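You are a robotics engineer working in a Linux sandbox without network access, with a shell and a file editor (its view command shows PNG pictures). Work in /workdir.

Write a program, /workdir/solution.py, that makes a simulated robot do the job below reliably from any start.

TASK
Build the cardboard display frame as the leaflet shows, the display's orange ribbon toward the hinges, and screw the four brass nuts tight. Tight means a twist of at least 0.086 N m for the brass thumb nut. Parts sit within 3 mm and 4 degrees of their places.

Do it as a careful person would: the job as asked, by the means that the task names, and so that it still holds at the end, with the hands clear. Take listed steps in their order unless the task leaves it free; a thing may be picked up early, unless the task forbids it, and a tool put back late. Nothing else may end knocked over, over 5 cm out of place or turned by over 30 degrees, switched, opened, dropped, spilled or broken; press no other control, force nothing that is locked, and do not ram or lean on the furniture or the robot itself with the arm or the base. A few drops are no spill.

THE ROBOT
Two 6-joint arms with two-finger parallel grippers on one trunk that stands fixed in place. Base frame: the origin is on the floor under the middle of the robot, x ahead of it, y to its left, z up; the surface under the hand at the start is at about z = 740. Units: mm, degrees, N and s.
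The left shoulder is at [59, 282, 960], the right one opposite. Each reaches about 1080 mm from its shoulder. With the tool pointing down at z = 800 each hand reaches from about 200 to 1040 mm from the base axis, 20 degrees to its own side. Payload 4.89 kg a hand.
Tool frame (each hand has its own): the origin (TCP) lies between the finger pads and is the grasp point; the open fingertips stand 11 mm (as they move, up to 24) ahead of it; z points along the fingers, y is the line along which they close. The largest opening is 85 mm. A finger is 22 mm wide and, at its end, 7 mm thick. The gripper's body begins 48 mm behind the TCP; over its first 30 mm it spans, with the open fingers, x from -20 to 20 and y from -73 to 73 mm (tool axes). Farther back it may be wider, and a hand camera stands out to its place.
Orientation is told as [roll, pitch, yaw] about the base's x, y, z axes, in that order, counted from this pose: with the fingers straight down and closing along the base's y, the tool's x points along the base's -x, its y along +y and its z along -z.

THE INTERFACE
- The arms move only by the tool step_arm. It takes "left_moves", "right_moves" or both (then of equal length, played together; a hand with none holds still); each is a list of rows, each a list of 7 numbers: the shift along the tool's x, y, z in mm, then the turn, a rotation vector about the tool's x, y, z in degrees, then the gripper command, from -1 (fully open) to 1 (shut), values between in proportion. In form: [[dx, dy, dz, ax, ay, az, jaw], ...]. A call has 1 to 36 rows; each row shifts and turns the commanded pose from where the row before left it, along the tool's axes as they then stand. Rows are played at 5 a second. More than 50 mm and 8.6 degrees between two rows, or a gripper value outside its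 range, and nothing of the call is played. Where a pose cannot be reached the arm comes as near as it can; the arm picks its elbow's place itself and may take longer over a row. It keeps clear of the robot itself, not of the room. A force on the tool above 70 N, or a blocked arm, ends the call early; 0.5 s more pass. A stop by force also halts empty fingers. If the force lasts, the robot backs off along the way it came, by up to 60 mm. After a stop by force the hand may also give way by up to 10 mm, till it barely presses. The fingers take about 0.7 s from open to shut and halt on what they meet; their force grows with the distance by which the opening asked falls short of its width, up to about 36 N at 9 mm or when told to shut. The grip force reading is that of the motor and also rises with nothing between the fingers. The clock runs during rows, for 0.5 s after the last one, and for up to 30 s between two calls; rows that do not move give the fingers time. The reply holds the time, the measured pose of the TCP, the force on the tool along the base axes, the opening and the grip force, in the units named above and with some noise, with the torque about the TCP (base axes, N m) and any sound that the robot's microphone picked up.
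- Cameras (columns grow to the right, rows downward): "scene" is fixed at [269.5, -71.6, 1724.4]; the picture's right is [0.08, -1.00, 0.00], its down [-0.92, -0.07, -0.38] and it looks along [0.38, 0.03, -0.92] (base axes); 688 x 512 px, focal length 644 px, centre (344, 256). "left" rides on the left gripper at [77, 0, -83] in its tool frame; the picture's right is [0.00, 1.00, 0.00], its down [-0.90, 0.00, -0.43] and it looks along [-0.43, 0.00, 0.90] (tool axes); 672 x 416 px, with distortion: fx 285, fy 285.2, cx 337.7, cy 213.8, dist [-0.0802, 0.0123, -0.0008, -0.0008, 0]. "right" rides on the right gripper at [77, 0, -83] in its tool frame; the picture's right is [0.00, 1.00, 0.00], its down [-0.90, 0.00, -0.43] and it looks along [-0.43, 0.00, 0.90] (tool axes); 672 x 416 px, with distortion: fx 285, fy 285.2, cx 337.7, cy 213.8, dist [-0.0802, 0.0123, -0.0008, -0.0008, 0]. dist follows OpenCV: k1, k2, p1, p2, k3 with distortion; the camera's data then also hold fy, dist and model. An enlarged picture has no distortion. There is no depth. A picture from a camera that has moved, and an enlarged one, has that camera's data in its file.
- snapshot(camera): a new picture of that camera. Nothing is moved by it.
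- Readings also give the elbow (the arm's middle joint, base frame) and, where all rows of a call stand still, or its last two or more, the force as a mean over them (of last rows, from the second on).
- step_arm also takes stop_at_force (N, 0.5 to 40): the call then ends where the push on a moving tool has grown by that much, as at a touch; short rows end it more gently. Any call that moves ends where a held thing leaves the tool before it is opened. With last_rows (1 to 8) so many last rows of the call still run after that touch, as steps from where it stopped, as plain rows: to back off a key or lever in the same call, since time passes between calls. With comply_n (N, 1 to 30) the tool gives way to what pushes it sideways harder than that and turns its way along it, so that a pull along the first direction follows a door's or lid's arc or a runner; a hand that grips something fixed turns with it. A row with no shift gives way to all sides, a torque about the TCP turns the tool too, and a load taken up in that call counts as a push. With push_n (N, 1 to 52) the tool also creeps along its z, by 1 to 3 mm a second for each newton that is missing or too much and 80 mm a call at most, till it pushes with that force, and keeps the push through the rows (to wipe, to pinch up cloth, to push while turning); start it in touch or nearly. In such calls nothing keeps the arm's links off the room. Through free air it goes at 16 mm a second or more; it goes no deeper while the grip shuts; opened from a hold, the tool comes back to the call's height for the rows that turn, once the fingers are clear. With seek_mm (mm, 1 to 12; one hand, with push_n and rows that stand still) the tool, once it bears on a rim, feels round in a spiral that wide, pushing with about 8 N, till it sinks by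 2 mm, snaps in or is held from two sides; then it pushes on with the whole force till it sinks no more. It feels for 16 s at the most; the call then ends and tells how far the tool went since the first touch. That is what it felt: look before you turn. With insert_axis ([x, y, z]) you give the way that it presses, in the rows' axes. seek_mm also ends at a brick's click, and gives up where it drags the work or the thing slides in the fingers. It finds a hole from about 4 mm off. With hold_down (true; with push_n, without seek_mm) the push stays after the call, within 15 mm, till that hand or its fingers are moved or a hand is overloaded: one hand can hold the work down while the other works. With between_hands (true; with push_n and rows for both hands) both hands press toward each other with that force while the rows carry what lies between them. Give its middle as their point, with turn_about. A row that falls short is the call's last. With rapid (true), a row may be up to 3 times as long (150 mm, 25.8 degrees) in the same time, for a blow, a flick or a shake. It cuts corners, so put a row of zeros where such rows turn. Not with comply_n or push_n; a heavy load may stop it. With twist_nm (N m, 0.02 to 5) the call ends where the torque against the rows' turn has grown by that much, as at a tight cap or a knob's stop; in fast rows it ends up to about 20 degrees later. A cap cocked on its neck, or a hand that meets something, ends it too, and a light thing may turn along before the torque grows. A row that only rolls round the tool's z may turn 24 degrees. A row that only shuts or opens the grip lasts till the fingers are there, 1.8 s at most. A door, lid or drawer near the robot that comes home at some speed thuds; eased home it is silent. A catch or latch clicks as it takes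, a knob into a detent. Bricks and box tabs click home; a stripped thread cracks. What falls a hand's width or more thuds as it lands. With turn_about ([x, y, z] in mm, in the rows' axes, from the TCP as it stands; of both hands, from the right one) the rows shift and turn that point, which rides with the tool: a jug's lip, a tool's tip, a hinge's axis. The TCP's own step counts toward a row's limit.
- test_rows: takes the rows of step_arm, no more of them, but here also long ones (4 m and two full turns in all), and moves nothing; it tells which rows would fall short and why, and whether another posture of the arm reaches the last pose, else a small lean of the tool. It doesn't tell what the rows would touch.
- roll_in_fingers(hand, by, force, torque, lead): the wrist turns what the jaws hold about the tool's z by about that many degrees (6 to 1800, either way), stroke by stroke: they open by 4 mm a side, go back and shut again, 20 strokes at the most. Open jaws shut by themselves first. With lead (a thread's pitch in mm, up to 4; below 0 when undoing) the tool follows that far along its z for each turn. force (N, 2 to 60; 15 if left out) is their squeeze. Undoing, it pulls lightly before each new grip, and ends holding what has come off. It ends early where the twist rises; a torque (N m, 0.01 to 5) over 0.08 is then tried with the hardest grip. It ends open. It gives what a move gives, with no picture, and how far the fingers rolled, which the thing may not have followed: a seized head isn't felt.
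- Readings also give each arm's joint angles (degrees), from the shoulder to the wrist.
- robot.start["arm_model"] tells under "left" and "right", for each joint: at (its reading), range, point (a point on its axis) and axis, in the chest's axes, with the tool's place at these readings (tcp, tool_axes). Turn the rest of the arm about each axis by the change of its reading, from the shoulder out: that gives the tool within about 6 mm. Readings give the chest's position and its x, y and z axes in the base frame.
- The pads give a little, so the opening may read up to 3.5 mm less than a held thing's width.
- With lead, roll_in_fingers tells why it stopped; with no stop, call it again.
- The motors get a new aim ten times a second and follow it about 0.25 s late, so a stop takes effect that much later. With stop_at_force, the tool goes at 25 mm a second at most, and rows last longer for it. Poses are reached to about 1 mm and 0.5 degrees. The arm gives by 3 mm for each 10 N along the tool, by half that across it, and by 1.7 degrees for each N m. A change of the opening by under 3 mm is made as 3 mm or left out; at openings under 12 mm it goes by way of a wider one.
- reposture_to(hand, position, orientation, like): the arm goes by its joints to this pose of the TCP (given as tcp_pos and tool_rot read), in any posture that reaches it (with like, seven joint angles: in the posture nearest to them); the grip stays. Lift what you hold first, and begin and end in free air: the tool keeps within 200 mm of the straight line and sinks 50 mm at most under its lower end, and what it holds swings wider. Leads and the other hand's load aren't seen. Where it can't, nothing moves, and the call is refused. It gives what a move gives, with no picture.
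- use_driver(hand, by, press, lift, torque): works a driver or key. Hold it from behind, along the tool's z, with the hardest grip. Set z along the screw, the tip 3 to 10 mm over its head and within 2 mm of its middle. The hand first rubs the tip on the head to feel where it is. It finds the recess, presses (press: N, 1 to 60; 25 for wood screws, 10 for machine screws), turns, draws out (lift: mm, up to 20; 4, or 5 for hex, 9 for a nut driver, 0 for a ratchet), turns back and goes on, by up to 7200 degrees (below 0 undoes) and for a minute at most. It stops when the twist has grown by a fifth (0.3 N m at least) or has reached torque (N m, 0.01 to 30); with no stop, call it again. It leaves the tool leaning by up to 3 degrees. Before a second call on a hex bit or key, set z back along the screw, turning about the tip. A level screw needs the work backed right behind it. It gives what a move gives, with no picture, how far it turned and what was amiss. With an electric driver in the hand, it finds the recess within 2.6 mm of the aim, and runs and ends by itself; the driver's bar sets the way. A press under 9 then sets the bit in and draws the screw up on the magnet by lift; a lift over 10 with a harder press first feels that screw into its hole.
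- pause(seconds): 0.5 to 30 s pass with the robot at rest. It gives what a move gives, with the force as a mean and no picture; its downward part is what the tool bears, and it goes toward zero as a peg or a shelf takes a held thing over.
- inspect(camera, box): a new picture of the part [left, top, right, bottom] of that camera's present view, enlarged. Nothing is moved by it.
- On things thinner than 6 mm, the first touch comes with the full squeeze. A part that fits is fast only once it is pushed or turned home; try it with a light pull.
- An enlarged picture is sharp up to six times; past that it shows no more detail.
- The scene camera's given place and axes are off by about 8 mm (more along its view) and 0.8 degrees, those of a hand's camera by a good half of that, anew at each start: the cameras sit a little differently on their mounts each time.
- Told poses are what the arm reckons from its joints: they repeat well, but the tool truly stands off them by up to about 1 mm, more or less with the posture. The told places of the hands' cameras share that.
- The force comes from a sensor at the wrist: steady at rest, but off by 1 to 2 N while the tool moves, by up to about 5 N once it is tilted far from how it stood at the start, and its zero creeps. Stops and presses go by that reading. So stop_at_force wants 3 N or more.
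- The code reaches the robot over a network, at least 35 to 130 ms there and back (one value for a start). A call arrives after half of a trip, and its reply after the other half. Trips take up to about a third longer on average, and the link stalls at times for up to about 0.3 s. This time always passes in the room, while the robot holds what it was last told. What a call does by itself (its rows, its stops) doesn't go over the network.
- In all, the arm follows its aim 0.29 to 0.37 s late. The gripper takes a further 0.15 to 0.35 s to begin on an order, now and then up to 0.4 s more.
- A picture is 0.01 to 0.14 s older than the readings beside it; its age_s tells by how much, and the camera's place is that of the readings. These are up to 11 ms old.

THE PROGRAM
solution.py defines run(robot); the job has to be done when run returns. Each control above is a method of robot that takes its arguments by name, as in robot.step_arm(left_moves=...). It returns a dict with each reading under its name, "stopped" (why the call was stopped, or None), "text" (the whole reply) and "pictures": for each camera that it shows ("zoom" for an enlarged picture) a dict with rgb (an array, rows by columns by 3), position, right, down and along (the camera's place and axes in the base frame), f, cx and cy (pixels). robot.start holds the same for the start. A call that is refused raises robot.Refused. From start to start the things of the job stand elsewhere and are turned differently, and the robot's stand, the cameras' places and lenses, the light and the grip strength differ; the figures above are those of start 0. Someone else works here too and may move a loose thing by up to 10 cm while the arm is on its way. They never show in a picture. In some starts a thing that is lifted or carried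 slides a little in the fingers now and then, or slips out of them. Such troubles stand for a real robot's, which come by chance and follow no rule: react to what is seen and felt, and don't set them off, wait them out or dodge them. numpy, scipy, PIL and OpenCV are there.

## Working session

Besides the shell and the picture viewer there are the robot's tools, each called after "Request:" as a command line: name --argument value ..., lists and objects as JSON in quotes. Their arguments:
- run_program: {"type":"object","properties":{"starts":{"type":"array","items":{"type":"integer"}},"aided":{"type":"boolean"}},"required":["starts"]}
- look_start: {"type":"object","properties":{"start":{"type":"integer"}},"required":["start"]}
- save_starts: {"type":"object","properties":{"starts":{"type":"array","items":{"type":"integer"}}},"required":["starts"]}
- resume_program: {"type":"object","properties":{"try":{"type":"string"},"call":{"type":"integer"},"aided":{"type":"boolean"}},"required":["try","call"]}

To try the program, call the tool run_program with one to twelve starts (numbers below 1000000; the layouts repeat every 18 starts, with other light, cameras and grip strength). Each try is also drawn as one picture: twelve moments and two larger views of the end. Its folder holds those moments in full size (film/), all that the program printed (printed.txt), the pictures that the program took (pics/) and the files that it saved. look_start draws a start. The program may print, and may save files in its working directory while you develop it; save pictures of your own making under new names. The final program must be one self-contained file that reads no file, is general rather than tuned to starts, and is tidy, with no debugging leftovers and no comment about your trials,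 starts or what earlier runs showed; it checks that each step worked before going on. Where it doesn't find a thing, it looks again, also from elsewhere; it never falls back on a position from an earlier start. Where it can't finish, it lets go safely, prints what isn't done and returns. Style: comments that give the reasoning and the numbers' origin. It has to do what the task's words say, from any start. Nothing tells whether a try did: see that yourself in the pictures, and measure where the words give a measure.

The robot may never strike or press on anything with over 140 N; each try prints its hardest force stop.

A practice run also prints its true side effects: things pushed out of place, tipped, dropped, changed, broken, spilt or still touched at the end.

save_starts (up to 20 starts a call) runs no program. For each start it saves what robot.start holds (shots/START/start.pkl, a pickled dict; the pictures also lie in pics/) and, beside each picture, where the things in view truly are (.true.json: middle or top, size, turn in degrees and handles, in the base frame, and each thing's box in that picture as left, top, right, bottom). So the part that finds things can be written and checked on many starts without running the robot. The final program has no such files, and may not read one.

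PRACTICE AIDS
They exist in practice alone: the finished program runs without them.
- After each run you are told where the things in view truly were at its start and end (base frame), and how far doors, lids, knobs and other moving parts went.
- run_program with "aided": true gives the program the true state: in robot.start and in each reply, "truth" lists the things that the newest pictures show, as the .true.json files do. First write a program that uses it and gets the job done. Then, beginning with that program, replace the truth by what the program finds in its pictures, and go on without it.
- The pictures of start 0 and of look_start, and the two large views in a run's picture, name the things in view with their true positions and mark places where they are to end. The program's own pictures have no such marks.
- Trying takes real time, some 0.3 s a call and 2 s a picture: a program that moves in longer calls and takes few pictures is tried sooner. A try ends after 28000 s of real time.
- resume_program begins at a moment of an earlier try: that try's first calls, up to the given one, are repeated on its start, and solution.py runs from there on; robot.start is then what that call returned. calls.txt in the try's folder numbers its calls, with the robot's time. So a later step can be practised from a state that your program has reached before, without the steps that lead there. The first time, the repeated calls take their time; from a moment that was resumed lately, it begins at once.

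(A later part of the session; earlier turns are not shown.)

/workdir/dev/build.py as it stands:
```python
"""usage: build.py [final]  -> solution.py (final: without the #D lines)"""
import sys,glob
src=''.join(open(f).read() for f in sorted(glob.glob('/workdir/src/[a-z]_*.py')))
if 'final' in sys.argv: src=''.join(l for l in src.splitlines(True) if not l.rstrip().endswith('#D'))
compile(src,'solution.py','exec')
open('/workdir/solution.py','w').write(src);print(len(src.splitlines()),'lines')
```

```bash
cd /workdir; cat src/f_nuts.py
```

```text
# ---------------------------------------------------------------- the nuts

# Open, the fingers pass the knurl by 5.5 mm a side; 5 mm under its width they hold it with about 20 N.
NUT_OPENING, NUT_SQUEEZE = 27.0, 11.0
# Leans at which camera and knuckles stay clear of the table.
LEANS = np.arange(-25.0, 51.0, 5.0)
# A stroke uses nearly the whole range of the last joint, in rows of 24 degrees.
STROKE_ROWS = 13
STROKE_ADVANCE = NUT_PITCH * STROKE_ROWS * 24.0 / 360.0
# The height over the plate of a nut's middle when it is down on the bezel.
SEATED = LAYERS[-1][1] - NUT_BOTTOM
# The twist aimed at (N m) is well over the 0.086 asked, for the sensor's error. A weak grip slips
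# just short of it, and then has to show the lesser one.
FULL_TWIST, LEAST_TWIST = 0.14, 0.10


def nut_depth(axis_z):
    """How far a nut reaches below its middle, for this upward part of its axis."""
    slant = np.sqrt(1.0 - np.minimum(axis_z ** 2, 1.0))
    return np.maximum(NUT_TOP * np.abs(axis_z) + 7.6 * slant, -NUT_BOTTOM * axis_z + 5.2 * slant)


def keeps(reference, level_weight, height_weight):
    """Conditions for a fit from one view: the nut stays near this place, and keeps this axis."""
    def conditions(frame):
        shift = (frame[:3, 3] - reference[:3, 3]) * [level_weight, level_weight, height_weight]
        return np.concatenate([shift, 0.15 * np.degrees(frame[:3, 2] - reference[:3, 2])])
    return conditions


class Ground:
    """How far each place around a nut is from anything but bare table."""

    def __init__(self, views, nut, table_z):
        plans = [Plan([view], np.array([*nut[:2, 3], table_z + 2.0]), 160.0, 2.0) for view in views]
        self.points = plans[0].points
        # Fingers and shadows move between the views; what lies on the table does not.
        clutter = np.all([plan.clutter() for plan in plans], axis=0)
        clutter &= np.linalg.norm(self.points[..., :2] - nut[:2, 3], axis=-1) > 10.0
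        clutter = ndimage.binary_opening(clutter, np.ones((2, 2)))
        self.room = 2.0 * ndimage.distance_transform_edt(np.pad(~clutter, 1))[1:-1, 1:-1]

    def crowding(self, point, yaw):
        """How much stands where the open fingers would come down."""
        feet = carry(flat_pose(point, yaw), grid_points((-11, -4, 4, 11), (-20, -15, -10, 10, 15, 20)))
        index = np.rint((feet - self.points[0, 0])[:, :2] / 2.0).astype(int)
        return np.maximum(0.0, 4.0 - self.room[index[:, 0], index[:, 1]]).mean()

    def free_places(self, near):
        """Bare places with room for the fingers, the roomy and near ones first."""
        points, room = self.points[::4, ::4].reshape(-1, 3), self.room[::4, ::4].ravel()
        score = np.minimum(room, 40.0) - 0.08 * np.linalg.norm(points - near, axis=1)
        return [points[index] for index in np.argsort(-score) if room[index] > 20.0]


class Fastener:
    """Puts a nut on each stud and screws it tight."""

    def __init__(self, bench):
        self.bench, self.room = bench, bench.room
        # Places where nuts seem to lie, and one entry for each count against a place.
        self.spots, self.misses = [], []
        # The studs, by number, whose nuts are on their threads, and those that are finished.
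        self.begun, self.tight = set(), set()

    def fasten_all(self):
        """All four nuts are begun before any is tightened. The frame lies loose on the table,
        so for the tightening one hand holds it down while the other turns."""
        bench = self.bench
        for _ in range(50):
            if len(self.begun) < len(HOLES) and bench.attempt(self.next_nut) is False:
                break
        left, right = bench.arms
        right_end = 1 if bench.plate[1, 0] < 0 else -1
        for worker, holder, end in ((right, left, right_end), (left, right, -right_end)):
            for _ in range(4):
                studs = [k for k in sorted(self.begun - self.tight) if HOLES[k, 0] * end > 0]
                if studs:
                    bench.attempt(self.tighten_end, worker, holder, end, studs)

    def stud(self, k, height):
        return carry(self.bench.plate, HOLES[k] + height * UP)

    def find_spots(self):
        """Places off the finished studs that may be nuts. Each failure at a place counts against it,
        three times if nothing like a nut showed there; the search goes on till a likely place is found."""
        bench, self.spots = self.bench, []
        for views, _, seen in bench.overviews():
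            taken = [carry(plate, HOLES[k] + SEATED * UP) for k in self.begun for plate in (seen, bench.plate)]
            self.spots += [spot for spot in NUT.spots(bench.table_plan(views, 1.0))
                           if all(np.linalg.norm(np.cross(unit(spot - views[0].eye), spot - nut)) > 16.0 for nut in taken)
                           and np.linalg.norm(spot - seen[:3, 3]) < 450.0 and self.missed(spot) < 9]
            self.spots.sort(key=self.missed)
            log("spots", [s[:2].round().tolist() for s in self.spots])  #D
            if self.spots and self.missed(self.spots[0]) < 3:
                break
        bench.stale = False

    def missed(self, spot):
        return sum(np.linalg.norm(spot - miss) < 15.0 for miss in self.misses)

    def next_nut(self):
        """Takes one nut a step further: onto a stud, or first upright and within easy reach.
        Gives False when there is none left to be found."""
        bench = self.bench
        if bench.stale or not self.spots or self.missed(self.spots[0]):
            self.find_spots()
        if not self.spots:
            return False
        spot = self.spots.pop(0)
        arm = bench.use(min(bench.arms, key=lambda arm: arm.strain(pose(spot + 60.0 * UP, TOOL_DOWN)) - arm.outward * spot[1] / 100))
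        bench.measure_stack(arm)
        swing = 14.0 * self.missed(spot)
        # The counts are entered beforehand, and taken back as the steps succeed.
        self.misses += [spot] * 3
        middle, wides, nears = self.sight(arm, spot, swing)
        del self.misses[-2:]
        nut, share = NUT.find_pose(nears, middle)
        log("nut", arm.side, fmt(nut), "share %.2f" % share, middle.round(1))  #D
        if share < 0.45:
            raise Trouble("what seemed to be a nut does not show as one from close by")
        self.room.include(nut[:3, 3] + NUT_RADIUS * heading(np.arange(0.0, 360.0, 45.0)))
        for k in range(len(HOLES)):
            if level_gap(pose(self.stud(k, 0.0)), nut) < 3.0 and self.on_stud(arm, k, nut[:3, 3]) is not None:
                return True
        ground = Ground(wides, nut, bench.table_z)
        held, lean = self.pick(arm, nut, self.grips(arm, nut, ground))
        self.misses.pop()
        free = [k for k in range(len(HOLES)) if k not in self.begun and self.room.allows(arm, self.turning_pose(arm, self.stud(k, 70.0)))]
        # For turning, it must lie along the tool's axis with half its knurl between the pads.
        if free and tilt_of(held) > 174.0 and abs(held[0, 3]) < 2.5 and held[2, 3] < finger_reach(2 * NUT_RADIUS) + 0.5:
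            self.begin(arm, held, max(free, key=lambda k: -arm.outward * self.stud(k, 0.0)[1]))
        else:
            self.lay_anew(arm, ground, held, lean)
        return True

    def sight(self, arm, spot, swing):
        """Looks from two sides, which tells a nut from a drawing of one. Gives its place and the wide
        and near views. swing turns both viewpoints round it, for a new look after a failure."""
        arm.opening = FULL_OPEN
        wides, nears, points = [], [], []
        for side in (-50.0, 50.0):
            arm.travel(self.room.viewpoint(arm, spot, 105.0, arm.bearing(spot) + swing + side))
            wides.append(arm.look([spot], 110.0))
            seen = NUT.spots(Plan(wides[-1:], spot, 60.0, 1.0))
            spot = min(seen, key=lambda point, spot=spot: np.linalg.norm(point - spot), default=None)
            if spot is None:
                raise Trouble("no nut lies where one seemed to be")
            points.append(spot)
            nears.append(arm.look([spot], 22.0))
        middle, miss = crossing([view.eye for view in wides], points)
        log("   crossing", middle.round(1), "miss %.1f" % miss)  #D
        # The two rays must meet, above the table and no higher than a nut on a stud.
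        if miss > 4.0 or not 1.0 < middle[2] - self.bench.table_z < 50.0:
            raise Trouble("no nut lies where one seemed to be")
        return middle, wides, nears

    def grips(self, arm, nut, ground):
        """Grips across the knurl, best first: the tool's pose, and the lean at which to set the nut
        down again. A change of lean between taking and setting down tips the nut by as much."""
        middle, axis = nut[:3, 3], nut[:3, 2]
        standing = abs(axis[2]) > 0.97
        support = middle[2] - nut_depth(axis[2])
        # On the peg strip, 8 mm high, the fingertips stay above the pegs' 6 mm.
        floor = support + (6.8 if 5.0 < support - self.bench.table_z < 11.0 else 0.8)
        azimuth = np.degrees(np.arctan2(axis[1], axis[0]))
        along_knurl = np.linspace(-NUT_TOP, NUT_TOP, 10)
        options = []
        sines, cosines = np.sin(np.radians(LEANS)), np.cos(np.radians(LEANS))
        for yaw, aside in itertools.product(np.arange(0.0, 360.0, 15.0) if standing else (azimuth, azimuth + 180.0), (0, -3, 3, -6, 6)):
            crowding = ground.crowding(middle + aside * heading(yaw), yaw)
            tipped = np.degrees(np.arctan2(axis @ heading(yaw), axis[2]))
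            for lean, sin, cos in zip(LEANS, sines, cosines):
                depth = min(3.5 if standing else 5.0, (middle[2] - floor - 11.0 * abs(sin) - aside * sin) / cos)
                covered = (depth + along_knurl * np.cos(np.radians(tipped - lean)) > 0.0).sum()
                if covered < 5:
                    continue
                left = np.radians(np.abs(wrap(tipped + LEANS - lean)))
                fall = np.maximum(0.0, depth * cosines + 11.0 * np.abs(sines) + aside * sines - nut_depth(np.cos(left)))
                # Costs are in degrees of tilt left over; a drop, a lean and a shallow or crowded grip add to them.
                costs = np.degrees(left) + 1.5 * fall + 0.1 * np.abs(LEANS)
                axes = tool_axes(yaw, lean)
                tool = pose(middle - axes @ [aside, 0.0, finger_reach(2 * NUT_RADIUS) - depth], axes)
                cost = costs.min() - covered + 0.1 * abs(lean) + 0.3 * abs(aside) + 15.0 * crowding
                # An upright nut that is taken straight and centred needs no setting down.
                cost -= 10.0 * (axis[2] > 0.97 and lean == aside == 0)
                options.append((cost + abs(wrap(yaw - arm.bearing(middle) - 40.0)) / 100, tool, LEANS[costs.argmin()]))
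        chosen = []
        for _, tool, lean in sorted(options, key=lambda option: option[0]):
            distinct = all(abs(tool[:3, 1] @ other[:3, 1]) < 0.8 for other, _ in chosen)
            if distinct and self.room.allows(arm, tool) and self.room.allows(arm, raised(tool, 40.0)):
                chosen.append((tool, lean))
        return chosen

    def pick(self, arm, nut, grips):
        """Takes up the nut with the first grip that finds room. Gives the nut's pose in the tool's
        frame and that grip's lean for setting down."""
        for tool, lean in grips:
            arm.opening = NUT_OPENING
            arm.travel(raised(tool, 25.0))
            seen, share = fit([arm.look([nut[:3, 3]], 20.0)], NUT, nut, conditions=keeps(nut, 0.0, 3.0))
            log("   over nut", fmt(seen), "share %.2f" % share, "tool", fmt(tool), "put lean", lean)  #D
            if share < 0.45 or gap(seen, nut)[0] > 4.0:
                raise Trouble("the nut is no longer where it was seen")
            tool = pose(seen[:3, 3] - nut[:3, 3]) @ tool
            arm.settle(raised(tool, 18.0))
            if arm.lower(tool, 4.0):
                # On something as low as the peg strip the tips still reach 3 mm down the knurl.
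                if arm.tool[2, 3] > tool[2, 3] + 1.8 and fingertips(arm.tool, NUT_OPENING)[:, 2].max() > seen[2, 3] + 1.5:
                    arm.rise(25.0)
                    continue
                arm.rise(0.8)
            if not 13.5 < arm.grip(NUT_SQUEEZE) < 17.0:
                raise Trouble(f"the fingers closed to {arm.read('grip_width')} mm, not on the nut")
            arm.way_back, held = arm.tool, inverse(arm.tool) @ seen
            held[1, 3] = 0.0
            arm.rise(30.0)
            return self.held_pose(arm, held), lean
        raise Trouble("the fingers find no way to the nut")

    @staticmethod
    def held_pose(arm, held):
        """Where the nut lies in the hand now. One view tells its distance poorly, so it is taken
        to lie as deep between the pads as it did, as far as the picture allows."""
        view = arm.look([carry(arm.tool, held[:3, 3])], 20.0)
        expected = arm.tool_at(view) @ held
        frame, share = fit([view], NUT, expected, (4.0,) + NUT.reaches, keeps(expected, 0.0, 2.0))
        free = fit([view], NUT, frame)[0]  #D
        log("   nut held", fmt(inverse(arm.tool_at(view)) @ frame), "share %.2f" % share, "was", held[:3, 3].round(2), "free", fmt(inverse(arm.tool_at(view)) @ free), "w", arm.read("grip_width"), arm.read("grip_force"))  #D
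        if share < 0.45:
            raise Trouble("the nut is not in the hand as it was")
        return inverse(arm.tool_at(view)) @ frame

    def lay_anew(self, arm, ground, held, lean):
        """Sets the nut down on bare table near the plate, from where it is taken again."""
        bench = self.bench
        for place in ground.free_places(bench.plate[:3, 3])[:150]:
            if min(other.strain(pose(place + 60.0 * UP, TOOL_DOWN)) for other in bench.arms) > 0.0:
                continue
            for swing in sorted(range(-150, 151, 30), key=abs):
                axes = tool_axes(yaw_of(arm.aim) + 180.0 + swing, lean)
                tool = pose(place - axes @ held[:3, 3], axes)
                lowest = min(fingertips(tool, 2 * NUT_RADIUS)[:, 2].min(), place[2] - nut_depth((tool @ held)[2, 2]))
                tool = raised(tool, bench.table_z - lowest)
                if self.room.allows(arm, tool) and self.room.allows(arm, raised(tool, 55.0)):
                    log("   lay anew", fmt(tool), "nut", fmt(tool @ held))  #D
                    arm.travel(raised(tool, 20.0), hang=6.0)
                    arm.lower(raised(tool, -3.0), 3.5)
                    arm.way_back = None
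                    arm.grip(NUT_OPENING + 6.0)
                    arm.rise(30.0)
                    self.spots.insert(0, place + 8.0 * UP)
                    return
        raise Trouble("there is no free place to set the nut down")

    @staticmethod
    def turning_pose(arm, point):
        """Fingers down, the last joint wound back for a whole stroke."""
        return pose(point, tool_axes(arm.bearing(point) + 12.0 * STROKE_ROWS))

    def begin(self, arm, held, k):
        """Sets the nut on the stud, whose tip enters it by 3 mm, and gives it two strokes."""
        over = self.turning_pose(arm, self.stud(k, STUD_TOP - NUT_BOTTOM))
        # From 22 mm up the camera sees the stud past the nut.
        arm.travel(raised(over @ pose(-held[:3, 3]), 22.0), hang=6.0)
        over = pose(self.bench.stud_shift(arm, HOLES[k:k + 1])) @ over
        for _ in range(4):
            held = self.held_pose(arm, held)
            if (over @ held)[2, 2] < np.cos(np.radians(6.0)):
                raise Trouble("the nut lies aslant in the fingers")
            touching = over @ pose(-held[:3, 3])
            arm.settle(raised(touching, 4.0))
            touched = arm.lower(raised(arm.aim, -11.0), 4.0)
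            sunk = touching[2, 3] - arm.tool[2, 3]
            log("   on stud", k, "touched", touched, "sunk %.2f" % sunk, (arm.tool[:2, 3] - touching[:2, 3]).round(2), arm.read("wrist_force"))  #D
            if not touched:
                raise Trouble("the nut met no stud")
            if sunk > 1.5:
                break
            # It stood on the tip, which tells how deep it really lies between the pads.
            held[2, 3] -= sunk
            arm.rise(7.0)
        else:
            raise Trouble("the nut does not go onto the stud")
        arm.way_back = None
        self.wind(arm, 2, held[:3, 3])
        left_at = carry(arm.tool, held[:3, 3])
        arm.rise(25.0)
        if self.on_stud(arm, k, left_at) is None:
            raise Trouble("the nut does not sit on its stud")

    @staticmethod
    def wind(arm, strokes, centre=(0.0, 0.0, 0.0)):
        """Turns the nut clockwise, stroke by stroke, following its thread down, until it resists.
        centre is the nut's place in the tool's frame. Ends open; tells whether it resisted."""
        start, angles = arm.aim @ pose(centre), 24.0 * np.arange(STROKE_ROWS + 1)
        for stroke in range(strokes):
            depths = stroke * STROKE_ADVANCE + NUT_PITCH * angles / 360.0
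            if stroke:
                # The way back starts from where the hand truly is, so that errors do not add up.
                arm.aim = arm.tool
                if arm.play([start @ nudge([0, 0, depths[0], 0, 0, angle]) @ inverse(pose(centre)) for angle in angles[::-1]]):
                    raise Trouble(f"the open hand was stopped beside the nut ({arm.reply['stopped']})")
            if arm.opening != NUT_SQUEEZE and not 13.5 < arm.grip(NUT_SQUEEZE) < 17.5:
                raise Trouble(f"the fingers closed to {arm.read('grip_width')} mm, not on the nut")
            forward = [start @ nudge([0, 0, depth, 0, 0, angle]) @ inverse(pose(centre)) for depth, angle in zip(depths, angles)]
            # Running down takes up to 0.05 N m.
            stopped = arm.play(forward, twist_nm=0.09)
            log("   stroke", stroke, arm.tool[:3, 3].round(1), arm.read("wrist_force"), arm.read("wrist_torque"), arm.read("grip_width"))  #D
            arm.grip(NUT_OPENING)
            if stopped:
                return True
        return False

    def on_stud(self, arm, k, middle):
        """The pose of the nut that stands upright on this stud, or None. Notes which it was.
        middle is where to expect it, as the hand drags the loose frame a little."""
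        arm.opening = max(arm.opening, NUT_OPENING + 16.0)
        arm.travel(self.room.viewpoint(arm, middle, 65.0, yaw_of(arm.aim) + 180.0))
        nut, share = fit([arm.look([middle], 20.0)], NUT, pose(middle), (4.0,) + NUT.reaches, keeps(pose(middle), 1.0, 0.3))
        log("   nut on stud", k, fmt(inverse(self.bench.plate @ pose(HOLES[k])) @ nut), "share %.2f" % share, "off expected", (nut[:3, 3] - middle).round(2))  #D
        if share < 0.5 or level_gap(nut, pose(middle)) > 3.5 or tilt_of(nut) > 7.0:
            self.begun.discard(k)
            return None
        self.begun.add(k)
        return nut

    def hold_frame(self, arm, end):
        """Shut fingertips press with 10 N on the bezel's end bar, between two studs. The hand leans
        45 degrees outward, which leaves the other one room to turn."""
        plate = self.bench.plate
        arm.opening = 0.0
        for swing, (yaw, roll) in itertools.product((0, -25, 25, -50, 50), ((90, 45), (-90, -45))):
            axes = tool_axes(yaw_of(plate) + 90.0 * (1 + end) + swing + yaw, 0.0, roll)
            tool = pose(carry(plate, [64.0 * end, 0.0, 0.0]) - finger_reach(0.0) * axes[:, 2], axes)
            tool = raised(tool, plate[2, 3] + self.bench.stack_top - fingertips(tool, 0.0)[:, 2].min())
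            if self.room.allows(arm, raised(tool, 8.0)) and self.room.allows(arm, raised(tool, 35.0)):
                arm.travel(arm.cleared(tool))
                touched = arm.lower(raised(tool, -9.0), 4.0)
                log("holder", arm.side, touched, fmt(arm.tool), "vs", fmt(tool))  #D
                if not touched or abs(arm.tool[2, 3] - tool[2, 3]) > 6.0:
                    raise Trouble("the holding hand does not find the bezel's top")
                arm.play([arm.aim] * 5, push_n=10.0, hold_down=True, insert_axis=(-axes[2]).round(4).tolist())
                return
        raise Trouble(f"the {arm.side} hand cannot reach the frame to hold it")

    def tighten_end(self, worker, holder, end, studs):
        """Tightens the nuts at one end of the frame while the other end is held down."""
        bench = self.bench
        if bench.stale:
            next(bench.overviews())
            bench.stale = False
        bench.measure_stack(bench.use(worker), end)
        self.hold_frame(holder, -end)
        for k in studs:
            self.tighten(worker, k, end)
        bench.park(worker)
        holder.rise(30.0)

    def tighten(self, arm, k, end):
        """Runs the nut down and twists it tight. It counts as tight when the wrist has felt the
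        twist and the picture shows the nut down on the bezel; one just begun stands 3.5 mm higher."""
        twisted = False
        for _ in range(4):
            self.bench.measure_stack(arm, end)
            nut = self.on_stud(arm, k, self.stud(k, SEATED + 1.5))
            if nut is None:
                raise Trouble("a nut is missing from its stud")
            if twisted and nut[2, 3] < self.stud(k, SEATED + 1.8)[2]:
                self.tight.add(k)
                return
            # The fingertips end 1 mm above the knurl's lower rim.
            tool = self.turning_pose(arm, nut[:3, 3] + (finger_reach(2 * NUT_RADIUS) - 3.5) * UP)
            arm.opening = NUT_OPENING
            arm.travel(raised(tool, 15.0))
            if arm.lower(tool, 4.0):
                raise Trouble("the fingers met something beside the nut")
            arm.settle(tool)
            # Seven strokes make 4.9 mm, more than the thread that is left.
            resisted = self.wind(arm, 7)
            twisted = resisted and self.twist(arm, FULL_TWIST, 240.0)
            if resisted and not twisted and self.twist(arm, LEAST_TWIST, 120.0):
                twisted = True
                # In case the nut has only now come down on the bezel.
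                self.twist(arm, FULL_TWIST, 60.0)
            arm.rise(25.0)
        raise Trouble("a nut does not come tight")

    @staticmethod
    def twist(arm, torque, turn_by):
        """From the last joint's middle, with the hardest grip. Tells whether the torque was felt."""
        arm.move(pose(arm.aim[:3, 3], tool_axes(arm.bearing(arm.aim[:3, 3]) + 60.0)))
        stopped = arm.call("roll_in_fingers", hand=arm.side, by=turn_by, force=36.0, torque=torque, lead=NUT_PITCH)
        log("   final", [l for l in arm.reply["text"].split("\n") if l.startswith(("fingers", "strokes", "stopped"))])  #D
        arm.aim = arm.tool
        arm.grip(NUT_OPENING)
        return "torque asked" in (stopped or "")


def run(robot):
    robot = robot if type(robot).__name__ == "Replay" else Recorder(robot)  #D
    bench = Bench(robot)
    fastener = Fastener(bench)
    if all(any(bench.attempt(bench.calibrate, arm) for _ in range(4)) for arm in bench.arms):
        Stacker(bench).lay_all()
    if bench.level == len(LAYERS):
        __import__("pickle").dump(dict(start={k: v for k, v in robot.start.items() if k != "pictures"}, pics={c: {k: v for k, v in p.items() if k != "rgb"} for c, p in robot.start["pictures"].items()}, corr=[a.correction for a in bench.arms], plate=bench.plate, ground=bench.room.ground, t=CLOCK[0]), open("state.pkl", "wb"))  #D
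        fastener.fasten_all()
    for arm in bench.arms:
        bench.attempt(bench.park, arm)
    undone = [f"lay the {part.name}" for part, _ in LAYERS[bench.level:]]
    if len(fastener.tight) < len(HOLES):
        undone.append(f"screw {len(HOLES) - len(fastener.tight)} of the nuts tight")
    log("end")  #D
    print("Not done: " + ", ".join(undone) + "." if undone else "The frame is built and its four nuts are tight.")
```

```bash
cd /workdir; python dev/build.py final; ls runs | tail -12; grep -n -i "bezel" runs/057_start612/log.txt | tail -60; cat dev/x_drop.py
```

```text
1860 lines
055_start609
055_start610
056_start601
057_start612
057_start613
057_start614
057_start615
057_start616
057_start617
057_start623
057_start626
057_start629
2:5/9 survey {'brown spacer': [array([834.,  61.]), array([412., 140.])], 'display': [array([ 623., -159.])], 'white frame': [array([765., -25.]), array([489., 218.])], 'green bezel': [array([645., 253.])]}
39:223/52 survey {'brown spacer': [array([412., 140.]), array([835.,  61.])], 'display': [array([ 623., -159.])], 'white frame': [array([765., -25.]), array([489., 218.])], 'green bezel': [array([645., 253.])]}
92:407/100 survey {'brown spacer': [array([412., 139.])], 'display': [array([ 623., -159.])], 'white frame': [array([765., -25.]), array([489., 218.])], 'green bezel': [array([645., 253.])]}
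158:566/155 survey {'brown spacer': [], 'display': [], 'white frame': [array([765., -25.]), array([489., 218.])], 'green bezel': [array([645., 253.])]}
183:672/178 survey {'brown spacer': [], 'display': [], 'white frame': [array([765., -25.]), array([489., 218.])], 'green bezel': [array([645., 253.])]}
227:814/222 survey {'brown spacer': [], 'display': [], 'white frame': [array([489., 218.])], 'green bezel': [array([646., 253.])]}
251:869/241 sighted green bezel [652.98 231.74 752.49] yaw 143.56 tilt 6.40
256:885/243 PRINT DROP green bezel [-43.  74.  66.] yaw 4
259:901/244 sighted green bezel [631.37 141.63 753.62] yaw 139.58 tilt 4.63
260:901/244 PRINT The green bezel lies partly on the plate.
261:906/245 sighted green bezel [631.48 141.54 753.78] yaw 139.57 tilt 4.50
271:936/249 sighted green bezel [631.43 142.04 753.24] yaw 139.48 tilt 1.98
272:947/249 PRINT Noticed: the fingers found no free place on the green bezel.
274:971/252 check: absent green bezel
276:976/261 survey {'brown spacer': [], 'display': [], 'white frame': [], 'green bezel': [array([628., 164.])]}
281:989/265 sighted green bezel [632.69 143.63 753.23] yaw 139.71 tilt 1.83
291:1030/269 sighted green bezel [632.76 143.8  753.32] yaw 139.52 tilt 1.95
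292:1045/269 PRINT Noticed: the fingers found no free place on the green bezel.
294:1070/272 check: absent green bezel
296:1075/281 survey {'brown spacer': [], 'display': [], 'white frame': [], 'green bezel': [array([627., 166.])]}
301:1092/285 sighted green bezel [631.93 144.94 753.36] yaw 138.71 tilt 2.04
311:1122/289 sighted green bezel [631.67 145.2  753.27] yaw 138.74 tilt 1.88
312:1134/289 PRINT Noticed: the fingers found no free place on the green bezel.
314:1157/292 check: absent green bezel
316:1163/301 survey {'brown spacer': [], 'display': [], 'white frame': [], 'green bezel': [array([628., 168.])]}
321:1175/305 sighted green bezel [633.14 147.28 752.93] yaw 136.69 tilt 1.98
331:1206/309 sighted green bezel [633.13 147.2  753.17] yaw 136.58 tilt 1.92
332:1221/309 PRINT Noticed: the fingers found no free place on the green bezel.
334:1244/312 check: absent green bezel
336:1249/321 survey {'brown spacer': [], 'display': [], 'white frame': [], 'green bezel': [array([629., 169.])]}
341:1265/325 sighted green bezel [634.66 147.87 753.17] yaw 136.55 tilt 2.13
351:1298/329 sighted green bezel [634.5  148.05 753.27] yaw 136.47 tilt 2.02
352:1309/329 PRINT Noticed: the fingers found no free place on the green bezel.
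354:1333/332 check: absent green bezel
356:1338/341 survey {'brown spacer': [], 'display': [], 'white frame': [], 'green bezel': [array([631., 172.])]}
361:1350/345 sighted green bezel [636.24 151.59 753.23] yaw 135.48 tilt 2.08
368:1376/347 sighted green bezel [635.06 150.74 753.28] yaw 135.98 tilt 1.87
369:1400/350 check: absent green bezel
371:1405/359 survey {'brown spacer': [], 'display': [], 'white frame': [], 'green bezel': [array([630., 171.])]}
376:1422/363 sighted green bezel [635.01 150.3  753.16] yaw 135.97 tilt 2.16
390:1462/374 check green bezel [[0.54, -0.37, 0.19], [0.03, -0.37, 0.33], [0.54, 0.64, -0.0], [0.03, 0.64, 0.14]] True
class Dropper(Stacker):
    def __init__(self, bench, rng):
        super().__init__(bench); self.rng, self.dropped = rng, set()
    def check_studs(self, arm, part, held, goal):
        level = self.bench.level
        if level not in self.dropped:
            self.dropped.add(level)
            over = arm.cleared(goal @ inverse(held), hang=8.0)
            d = self.rng.uniform(35, 85) if part is DISPLAY else self.rng.uniform(0, 160)
            path = arm.path(arm.cleared(arm.aim, 8.0), over, 2.0)
            stop = min(path, key=lambda p: abs(level_gap(p, over) - d))
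            arm.travel(stop, hang=8.0)
            rel = inverse(self.bench.plate) @ arm.tool @ held
            log("PRINT DROP", part.name, rel[:3, 3].round(), "yaw %.0f" % wrap(yaw_of(rel), part.period))
            arm.way_back = None
            arm.grip(min(85, 2 * part.half[1] + 7))
            arm.call("pause", seconds=1.0)
            raise Trouble("test drop")
        return super().check_studs(arm, part, held, goal)

def run(robot):
    rng = np.random.default_rng(int(np.asarray(robot.start["pictures"]["scene"]["rgb"], np.int64).sum()))
    robot = Recorder(robot)
    bench = Bench(robot)
    if all(any(bench.attempt(bench.calibrate, arm) for _ in range(4)) for arm in bench.arms):
        Dropper(bench, rng).lay_all()
    for arm in bench.arms:
        bench.attempt(bench.park, arm)
    print("level", bench.level)
```

```bash
cd /workdir; sed -n 1,330p src/b_vision.py
```

```text
# ---------------------------------------------------------------- pictures

def yellowness(rgb):
    """About 0.2 on the table, 0.6 on wood, up to 0.9 on card, from 1.0 on brass."""
    r, g, b = np.moveaxis(np.maximum(rgb, 0.0) + 2.0, -1, 0)
    return np.minimum(0.5 * np.log(r * g / b ** 2), 1.4)


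def colour_gains(picture):
    """Gains that undo a camera's colour cast. Wood, card and floor are all warmer than the grey table,
    so it makes up the cool end of a wide picture. It is set to its mean tint in the room's light."""
    pixels = cv2.blur(np.asarray(picture["rgb"], np.float32), (5, 5))[::4, ::4].reshape(-1, 3)
    pixels = pixels[(pixels.min(1) > 0.5 * np.median(pixels)) & (pixels.max(1) < 245.0)]
    tints = pixels / pixels[:, :1]
    table = tints[np.argsort(-tints[:, 2])[len(tints) // 10:3 * len(tints) // 10]]
    return np.array([1.0, 0.935, 0.855], np.float32) / np.median(table, axis=0)


class View:
    """An enlarged picture: a plain pinhole view with its camera's pose."""

    def __init__(self, picture, gains=1.0, correction=np.eye(4)):
        self.rgb = cv2.GaussianBlur(np.minimum(np.asarray(picture["rgb"], np.float32) * gains, 255.0), (0, 0), 0.7)
        axes = np.array([picture["right"], picture["down"], picture["along"]], float).T
        self.told = pose(picture["position"], Rotation.from_matrix(axes).as_matrix())
        self.camera = self.told @ correction
        self.f = picture["f"]
        # The given centre counts from the pixels' corner, array indices from their middle.
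        self.centre = np.array([picture["cx"], picture["cy"]]) - 0.5
        # On a log scale an edge is as strong in shade as in light.
        self.log = np.log(self.rgb + 12.0)

    @property
    def eye(self):
        return self.camera[:3, 3]

    @cached_property
    def nut_cues(self):
        """Yellowness, which falls at a nut's contour, and brightness, which falls at its bore.
        Where brass mirrors the lamp it burns out to white, so what outshines the table counts as yellow."""
        light = self.rgb[..., :2].min(-1)
        glare = np.clip((light - max(195.0, np.percentile(light, 80) + 15.0)) / 35.0, 0.0, 1.0)
        yellow = np.minimum(yellowness(self.rgb) + 1.2 * glare, 1.4)
        return cv2.GaussianBlur(np.dstack([yellow, self.log[..., :2].mean(-1)]).astype(np.float32), (0, 0), 1.0)

    def project(self, points, camera=None):
        camera = self.camera if camera is None else camera
        q = (np.asarray(points, float) - camera[:3, 3]) @ camera[:3, :3]
        return self.centre + self.f * q[..., :2] / np.maximum(q[..., 2:], 1.0)

    def holds(self, pixels, margin=1.0):
        size = np.array(self.rgb.shape[1::-1])
        return np.all((pixels >= margin) & (pixels <= size - 1 - margin), axis=-1)

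    def shows(self, points):
        return self.holds(self.project(points), 3.0)

    @staticmethod
    def sample(image, pixels):
        grid = np.asarray(pixels, np.float32).reshape(len(pixels), -1, 2)
        values = cv2.remap(image, grid[..., 0], grid[..., 1], cv2.INTER_LINEAR, borderMode=cv2.BORDER_REPLICATE)
        return values.reshape(np.shape(pixels)[:-1] + image.shape[2:])


class Plan:
    """A level square around a point as the views show it from straight above, on a regular grid."""

    def __init__(self, views, middle, half, cell):
        self.views, self.cell = views, cell
        steps = np.arange(-half, half + cell / 2, cell)
        self.points = middle + np.stack(np.meshgrid(steps, steps, [0.0], indexing="ij"), -1)[:, :, 0]
        self.seen = np.zeros(self.points.shape[:2], bool)
        self.rgb = np.zeros(self.seen.shape + (3,), np.float32)
        self.slopes = np.zeros(self.seen.shape + (2, 3), np.float32)
        for view in views:
            pixels = view.project(self.points)
            fresh = view.holds(pixels, 3) & ~self.seen
            if not fresh.any():
                continue
            # Each view is smoothed to the grid and differenced alone, so seams make no edges.
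            size = view.f * cell / np.linalg.norm(self.points[fresh].mean(0) - view.eye)
            rgb = view.sample(cv2.GaussianBlur(view.rgb, (0, 0), max(0.3, 0.4 * size)), pixels)
            self.slopes[fresh] = np.stack(np.gradient(np.log(rgb + 12.0), axis=(0, 1)), -2)[fresh]
            self.rgb[fresh] = rgb[fresh]
            self.seen |= fresh

    @cached_property
    def directions(self):
        """Edge directions as complex numbers of twice the angle, of length 1 on any clear edge.
        A slope of under 3.5 % a cell is mostly grain."""
        field = ((self.slopes[..., 0, :] + 1j * self.slopes[..., 1, :]) ** 2).mean(-1)
        return ndimage.gaussian_filter(field / (np.abs(field) + 0.035 ** 2), 0.7).astype(np.complex64)

    def ring(self, inner, outer):
        """Weights of a mean over a ring, and the offsets that they belong to as complex numbers."""
        count = int(outer / self.cell)
        x, y = self.cell * np.mgrid[-count:count + 1, -count:count + 1]
        weights = (np.hypot(x, y) >= inner) & (np.hypot(x, y) <= outer)
        return weights / weights.sum(), x + 1j * y

    def ring_mean(self, image, inner, outer):
        return cv2.filter2D(image, -1, self.ring(inner, outer)[0])

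    def roundness(self, radius):
        """Near 1 at the middle of a circular edge of that radius."""
        weights, offsets = self.ring(radius - 0.9, radius + 0.9)
        stencil = weights * np.exp(2j * np.angle(offsets))
        return sum(cv2.filter2D(part(self.directions).copy(), -1, part(stencil).copy()) for part in (np.real, np.imag))

    def clutter(self):
        """Where the plan shows anything but the bare table, whose colour is the commonest one.
        A shadow keeps that tint within 11 %, takes half of the light (0.7) at most, and has soft edges."""
        log = np.log(self.rgb + 12.0)
        odd = log - np.median(log[self.seen], axis=0)
        shade = odd.mean(-1, keepdims=True)
        edges = np.sqrt((self.slopes ** 2).sum(-2).mean(-1)) / self.cell
        return ~self.seen | (np.abs(odd - shade).max(-1) > 0.11) | (np.abs(shade[..., 0]) > 0.7) | (edges > 0.07)

    def peaks(self, score, least):
        """Indices of the local best scores, 7 mm or more apart, best first."""
        tops = np.argwhere((score == ndimage.maximum_filter(score, int(14 / self.cell))) & (score > least))
        return sorted(map(tuple, tops), key=lambda index: -score[index])


# ---------------------------------------------------------------- fitting shapes to edges

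# Found edges: their points in the shape's frame, their pixels, the picture's normals there in mm
# per pixel, and the number that could have been found.
Edges = namedtuple("Edges", "points pixels normals possible")


class Sections:
    """Short picture lines across a shape's edges. Each row of the shape holds an edge point,
    the direction from which the line comes, and the direction of the edge."""

    def __init__(self, view, rows, frame, reach):
        self.view, self.points = view, rows[:, 0]
        self.at = view.project(carry(frame, self.points))
        self.along = view.project(carry(frame, self.points + 0.3 * rows[:, 2])) - self.at
        out = view.project(carry(frame, self.points - rows[:, 1])) - self.at
        normal = unit(self.along[:, ::-1] * [1, -1] + 1e-9)
        scale = (out * normal).sum(1)
        self.normal, self.scale = normal * np.sign(scale)[:, None], np.abs(scale) + 1e-6
        half = np.clip(reach * self.scale, 2.5, 60.0)
        self.steps = np.arange(-np.ceil(half.max()) - 2, np.ceil(half.max()) + 2.1, 0.5)
        self.lines = self.at[:, None] + self.steps[:, None] * self.normal[:, None]
        self.usable = (np.abs(self.steps) <= half[:, None]) & view.holds(self.lines, 3)

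    def profiles(self, image):
        return sum(self.view.sample(image, self.lines + k * self.along[:, None]) for k in (-1, 0, 1)) / 3

    def edges(self, found, index, slope):
        """The edges at the crest of the slope next to each index, to a fraction of a pixel."""
        rows = np.flatnonzero(found)
        nearby = np.clip(index[rows, None] + np.arange(-2, 3), 1, len(self.steps) - 2)
        index = nearby[np.arange(len(rows)), slope[rows[:, None], nearby].argmax(1)]
        left, middle, right = (slope[rows, index + k] for k in (-1, 0, 1))
        offset = self.steps[index] + np.clip(0.25 * (left - right) / np.minimum(left - 2 * middle + right, -1e-6), -0.3, 0.3)
        return Edges(self.points[rows], self.at[rows] + offset[:, None] * self.normal[rows],
                     self.normal[rows] / self.scale[rows, None], self.view.holds(self.at, 3).sum())


def has_colour(rgb, colour):
    """Loose tests on colour ratios, which hold under any of the room's lights."""
    r, g, b = np.moveaxis(np.maximum(rgb, 0.0) + 6.0, -1, 0)
    # In bright light red is clipped first; on these warm colours it is to green as green is to blue.
    r = np.where(r > 250.0, np.maximum(r, g * g / b), r)
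    tests = {"brown": (r > 1.2 * g) & (g > 1.15 * b) & (r > 1.65 * b) & (r > 35),
             "orange": (r > 1.45 * g) & (r > 2.3 * b) & (r > 55),
             "green": (g > 1.05 * r) & (g > 1.3 * b),
             "white": (r < 1.65 * b) & (g < 1.1 * r) & (g > 0.95 * b) & (g > 60),
             "grey": (r < 1.9 * b),
             "black": (r < 1.9 * b) & (g < 75)}
    return np.select([np.asarray(colour) == name for name in tests], list(tests.values()), True)


def first_steps(sections, colour):
    """The first clear step that leaves the colour: a top face's own border, not its side wall's."""
    profile = sections.profiles(sections.view.rgb)
    slope = 2 * np.sqrt((np.gradient(np.log(profile + 12.0), axis=1) ** 2).mean(-1))
    peak = (slope >= np.roll(slope, 1, 1)) & (slope > np.roll(slope, -1, 1)) & sections.usable
    peak &= has_colour(np.roll(profile, 4, axis=1), colour)
    # Clear means above the grain, 3 % a pixel, and a third of the line's strongest step at least.
    peak &= (slope > 0.028) & (slope > 0.35 * (slope * peak).max(1, keepdims=True))
    # The log scale draws a blurred edge toward its dark side; plain brightness tells its place.
    return sections.edges(peak.any(1), peak.argmax(1), np.sqrt((np.gradient(profile, axis=1) ** 2).mean(-1)))


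def edge_misfit(view, frame, edges, camera=None):
    return ((view.project(carry(frame, edges.points), camera) - edges.pixels) * edges.normals).sum(1)


def solve(misfit, softness, prior, rounds=4):
    """Gauss-Newton from zero. misfit gives measurements, of which stray ones count for little
    (Cauchy weights), and conditions that always count."""
    x = np.zeros(len(prior))
    for _ in range(rounds):
        measured, wanted = misfit(x)
        residual = np.concatenate([measured, wanted])
        weight = np.concatenate([1 / (1 + (measured / softness) ** 2), np.ones(len(wanted))])
        jacobian = np.stack([(np.concatenate(misfit(x + 0.01 * step)) - residual) / 0.01 for step in np.eye(len(x))], 1)
        normal = jacobian.T @ (jacobian * weight[:, None]) + np.diag(prior + 1e-4)
        x = x - np.linalg.solve(normal, jacobian.T @ (weight * residual) + prior * x)
    return x


def lies_level(frame):
    """A condition for a fit: a degree of tilt counts as much as 8 mm on one edge point."""
    return 8.0 * np.degrees(frame[:2, 2])


def keeps_plane(reference):
    """Conditions for a fit: the shape stays level, at this height."""
    def conditions(frame):
        return np.append(lies_level(frame), 10.0 * (frame[2, 3] - reference[2, 3]))
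    return conditions


def fit(views, shape, frame, reaches=None, conditions=None):
    """Draws the shape's pose onto its edges, sought within ever shorter reaches (mm).
    Gives the pose and the share of the edges in view that agree with it."""
    for reach in reaches or shape.reaches:
        found = [shape.edges(view, frame, reach) for view in views]
        if sum(len(edges.points) for edges in found) < 15:
            return frame, 0.0

        def misfit(x, start=frame, found=found):
            moved = start @ nudge(x)
            measured = np.concatenate([edge_misfit(view, moved, edges) for view, edges in zip(views, found)])
            return measured, conditions(moved) if conditions else np.zeros(0)

        frame = frame @ nudge(solve(misfit, max(0.15 * reach, shape.roughness), reach * shape.caution))
    # An edge agrees if it lies within the shape's roughness, a tenth of a mm and 0.4 of a pixel.
    agreed = sum((np.abs(edge_misfit(view, frame, edges)) < shape.roughness + 0.1 + 0.4 * np.linalg.norm(edges.normals, axis=1)).sum()
                 for view, edges in zip(views, found))
    return frame, agreed / max(sum(edges.possible for edges in found), shape.least_edges)


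# ---------------------------------------------------------------- the flat parts

# The studs' places in the plate's frame, which the sheets' holes share, and their height over the plate.
HOLES = np.array([[68.0, 31.0, 0.0], [68.0, -31.0, 0.0], [-68.0, -31.0, 0.0], [-68.0, 31.0, 0.0]])
STUD_TOP = 26.0


def rectangle_edges(half_x, half_y, face_inside, centre=(0.0, 0.0), spacing=3.0):
    """Edge rows for an outline or a window. They keep 2.5 mm off the corners, where two edges mix."""
    rows = []
    for axis, sign in itertools.product((0, 1), (-1, 1)):
        half = (half_x, half_y)
        reach = half[1 - axis] - 2.5
        for along in np.linspace(-reach, reach, int(2 * reach / spacing) + 1):
            point, inward = np.array([*centre, 0.0]), np.zeros(3)
            point[axis] += sign * half[axis]
            point[1 - axis] += along
            inward[axis] = -sign if face_inside else sign
            rows.append([point, inward, np.cross(UP, inward)])
    return np.array(rows)


def circle_edges(centre, radius, count, face_inside):
    out = heading(np.arange(count) * 360.0 / count)
    return np.stack([centre + radius * out, -out if face_inside else out, np.cross(UP, out)], 1)


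def grid_points(xs, ys):
    return np.array([[x, y, 0.0] for x in xs for y in ys])


class Part:
    """A flat part. Its frame lies in the middle of its top face, x along its length.

    groups are edge rows with their face's colour and the range of reaches that they are good for;
    faces are points with the colour that they show.
    """

    reaches = (6.0, 4.0, 2.0, 1.2, 0.8)
    # Height and tilt are held back while the edges are still uncertain.
    caution = 0.02 * np.array([0, 0, 1, 1, 1, 0])

    def __init__(self, name, half, thickness, groups, faces, period=180.0, least_share=0.6, roughness=0.12):
        self.name, self.half, self.thickness, self.faces = name, np.array(half), thickness, faces
        self.period, self.least_share, self.roughness = period, least_share, roughness
        self.rows = np.concatenate([rows for rows, _, _ in groups])
        self.colour = np.concatenate([[colour] * len(rows) for rows, colour, _ in groups])
        self.ranges = np.concatenate([[span] * len(rows) for rows, _, span in groups])
        self.corners = grid_points((-half[0], half[0]), (-half[1], half[1]))
        self.least_edges = 0.6 * (self.ranges[:, 0] == 0).sum()

    def edges(self, view, frame, reach):
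        good = (self.ranges[:, 0] <= reach) & (reach <= self.ranges[:, 1])
        return first_steps(Sections(view, self.rows[good], frame, reach), self.colour[good, None])

    def face_share(self, views, frame):
        """How much of its least fitting face shows the right colour."""
        shares = [1.0]
        for points, colour in self.faces:
            pixels = [view.project(carry(frame, points)) for view in views]
            right = [view.holds(at) & has_colour(view.sample(view.rgb, at), colour) for view, at in zip(views, pixels)]
            shares.append(np.any(right, axis=0).mean())
        return min(shares)

    def shows_green(self, view, frame):
        """Whether the bezel's green shows just inside the part's edges, as when it lies on them."""
        pixels = view.project(carry(frame, self.rows[:, 0] + 2.0 * self.rows[:, 1]))
        return (view.holds(pixels) & has_colour(view.sample(view.rgb, pixels), "green")).sum() >= 3

    def matches(self, plan, count):
        """The poses at which the outline best meets the plan's edge directions. All sheets have the
        same outline, so the faces' colours have a say in the order."""
        size = plan.seen.shape[0]
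        shape = [fft.next_fast_len(size + int(self.half[0] / plan.cell))] * 2
        field = fft.fft2(plan.directions, shape)
        points, normals = (self.rows[self.ranges[:, 1] > 3, k] @ [1, 1j, 0] for k in (0, 1))
        best, best_yaw = np.full((size, size), -1.0, np.float32), np.zeros((size, size))
        for yaw in np.arange(0.0, self.period, 3.0):
            spin = np.exp(1j * np.radians(yaw))
            cells = points * spin / plan.cell
            stencil = np.zeros(shape, np.complex64)
            np.add.at(stencil, (np.rint(cells.real).astype(int), np.rint(cells.imag).astype(int)), (normals * spin) ** 2)
            score = fft.ifft2(field * np.conj(fft.fft2(stencil))).real[:size, :size] / len(points)
            best_yaw[score > best] = yaw
            best = np.maximum(best, score)
        found = [(best[index], flat_pose(plan.points[index], best_yaw[index])) for index in plan.peaks(best, 0.15)[:5 * count]]
        found.sort(key=lambda match: -match[0] * (0.5 + self.face_share(plan.views, match[1])))
        return [frame for _, frame in found[:count]]

    def confirm(self, views, guess, reaches=None, conditions=None):
        """The part's pose near the guess and the share of its edges, which is 0 if it is not there.
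```

```bash
cd /workdir; sed -n 255,300p runs/057_start612/log.txt; cat dev/t18.py; python dev/t18.py 057 "[(612,245),(612,249),(612,265),(612,345)]"
```

```text
883/243    held [-0.07 -0.05  5.87] yaw -0.14 tilt 179.67 w 78.1 19.5 sharp-rough [0. 0. 0.] [0. 0. 0.]
885/243 PRINT DROP green bezel [-43.  74.  66.] yaw 4
889/243 PRINT Noticed: test drop.
889/243 TROUBLE in bring
901/244 sighted green bezel [631.37 141.63 753.62] yaw 139.58 tilt 4.63
901/244 PRINT The green bezel lies partly on the plate.
906/245 sighted green bezel [631.48 141.54 753.78] yaw 139.57 tilt 4.50
909/246       follow share 0.97
909/246    over left [631.43 141.7  753.34] yaw 139.61 tilt 4.79 grasp [0.   0.   5.73] yaw 180.00 tilt 180.00
910/246    stop left 912.3 stopped in row 8 (left hand): the force on the tool changed by as much as was asked; the commanded pose now li [-0.3 -0.4  1.5]
916/247       follow share 0.97
916/247    over left [631.67 141.9  753.51] yaw 139.51 tilt 4.36 grasp [-22.    -0.     5.73] yaw 180.00 tilt 180.00
918/247    stop left 919.4 stopped in row 7 (left hand): the force on the tool changed by as much as was asked; the commanded pose now li [-0.4 -1.   1.2]
928/248       follow share 0.94
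928/248    over left [631.68 141.7  753.38] yaw 139.47 tilt 2.09 grasp [22.   -0.    5.73] yaw -0.00 tilt 180.00
930/248    stop left 931.4 stopped in row 3 (left hand): the force on the tool changed by as much as was asked; the commanded pose now li [ 0.1 -0.8  1.1]
936/249 sighted green bezel [631.43 142.04 753.24] yaw 139.48 tilt 1.98
947/249 PRINT Noticed: the fingers found no free place on the green bezel.
947/249 TROUBLE in retrieve
971/252 check: absent green bezel
976/261 overview plate [608.27  59.37 753.99] yaw -44.79 tilt 0.00
976/261 survey {'brown spacer': [], 'display': [], 'white frame': [], 'green bezel': [array([628., 164.])]}
986/262    outline shares [np.float64(0.73), np.float64(0.84)]
986/264    joint [603.09  54.68 746.89] yaw -44.84 tilt 0.00 share 0.76
986/264    tips share 0.90 5
986/264 plate right [603.24  54.68 746.89] yaw -44.87 tilt 0.01 share 0.76
989/265 sighted green bezel [632.69 143.63 753.23] yaw 139.71 tilt 1.83
993/266       follow share 0.92
993/266    over right [632.85 143.72 753.52] yaw 139.68 tilt 2.00 grasp [-0.    0.    5.73] yaw -0.00 tilt 180.00
995/266    stop right 997.1 stopped in row 7 (right hand): the force on the tool changed by as much as was asked; the commanded pose now l [-0.4 -0.8  1.8]
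1006/267       follow share 0.92
1006/267    over right [633.   143.68 753.47] yaw 139.64 tilt 2.10 grasp [-22.    -0.     5.73] yaw 180.00 tilt 180.00
1008/267    stop right 1009.8 stopped in row 7 (right hand): the force on the tool changed by as much as was asked; the commanded pose now l [-0.3 -0.8  1.7]
1018/268       follow share 0.92
1018/268    over right [633.05 143.5  753.31] yaw 139.67 tilt 1.96 grasp [22.   -0.    5.73] yaw -0.00 tilt 180.00
1020/268    stop right 1022.0 stopped in row 4 (right hand): the force on the tool changed by as much as was asked; the commanded pose now l [-0.4 -0.6 -0.5]
1030/269 sighted green bezel [632.76 143.8  753.32] yaw 139.52 tilt 1.95
1045/269 PRINT Noticed: the fingers found no free place on the green bezel.
1045/269 TROUBLE in bring
1070/272 check: absent green bezel
1075/281 overview plate [595.19  73.77 747.8 ] yaw -44.30 tilt 0.10
1075/281 survey {'brown spacer': [], 'display': [], 'white frame': [], 'green bezel': [array([627., 166.])]}
1085/282    outline shares [np.float64(0.75), np.float64(0.96)]
1085/284    joint [603.04  54.27 746.9 ] yaw -44.39 tilt 0.00 share 0.72
1085/284    tips share 0.88 5
1085/284 plate right [603.11  54.28 746.9 ] yaw -44.41 tilt 0.01 share 0.72
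exec(open('/workdir/dev/dbg.py').read())
L=[(600,32),(601,109),(602,32),(603,31),(604,32),(606,32)]
import ast
if len(sys.argv)>2: L=ast.literal_eval(sys.argv[2])
ims=[]
for s,k in L:
    im=shot(f'{sys.argv[1]}_start{s}',k)['rgb'][...,::-1].copy();im=cv2.resize(im,(560,347));cv2.putText(im,f'{s}/{k}',(5,20),0,.7,(0,0,255),2);ims.append(im)
while len(ims)%3: ims.append(ims[0]*0)
cv2.imwrite('view/t18.png',np.vstack([np.hstack(ims[i:i+3]) for i in range(0,len(ims),3)]))
```

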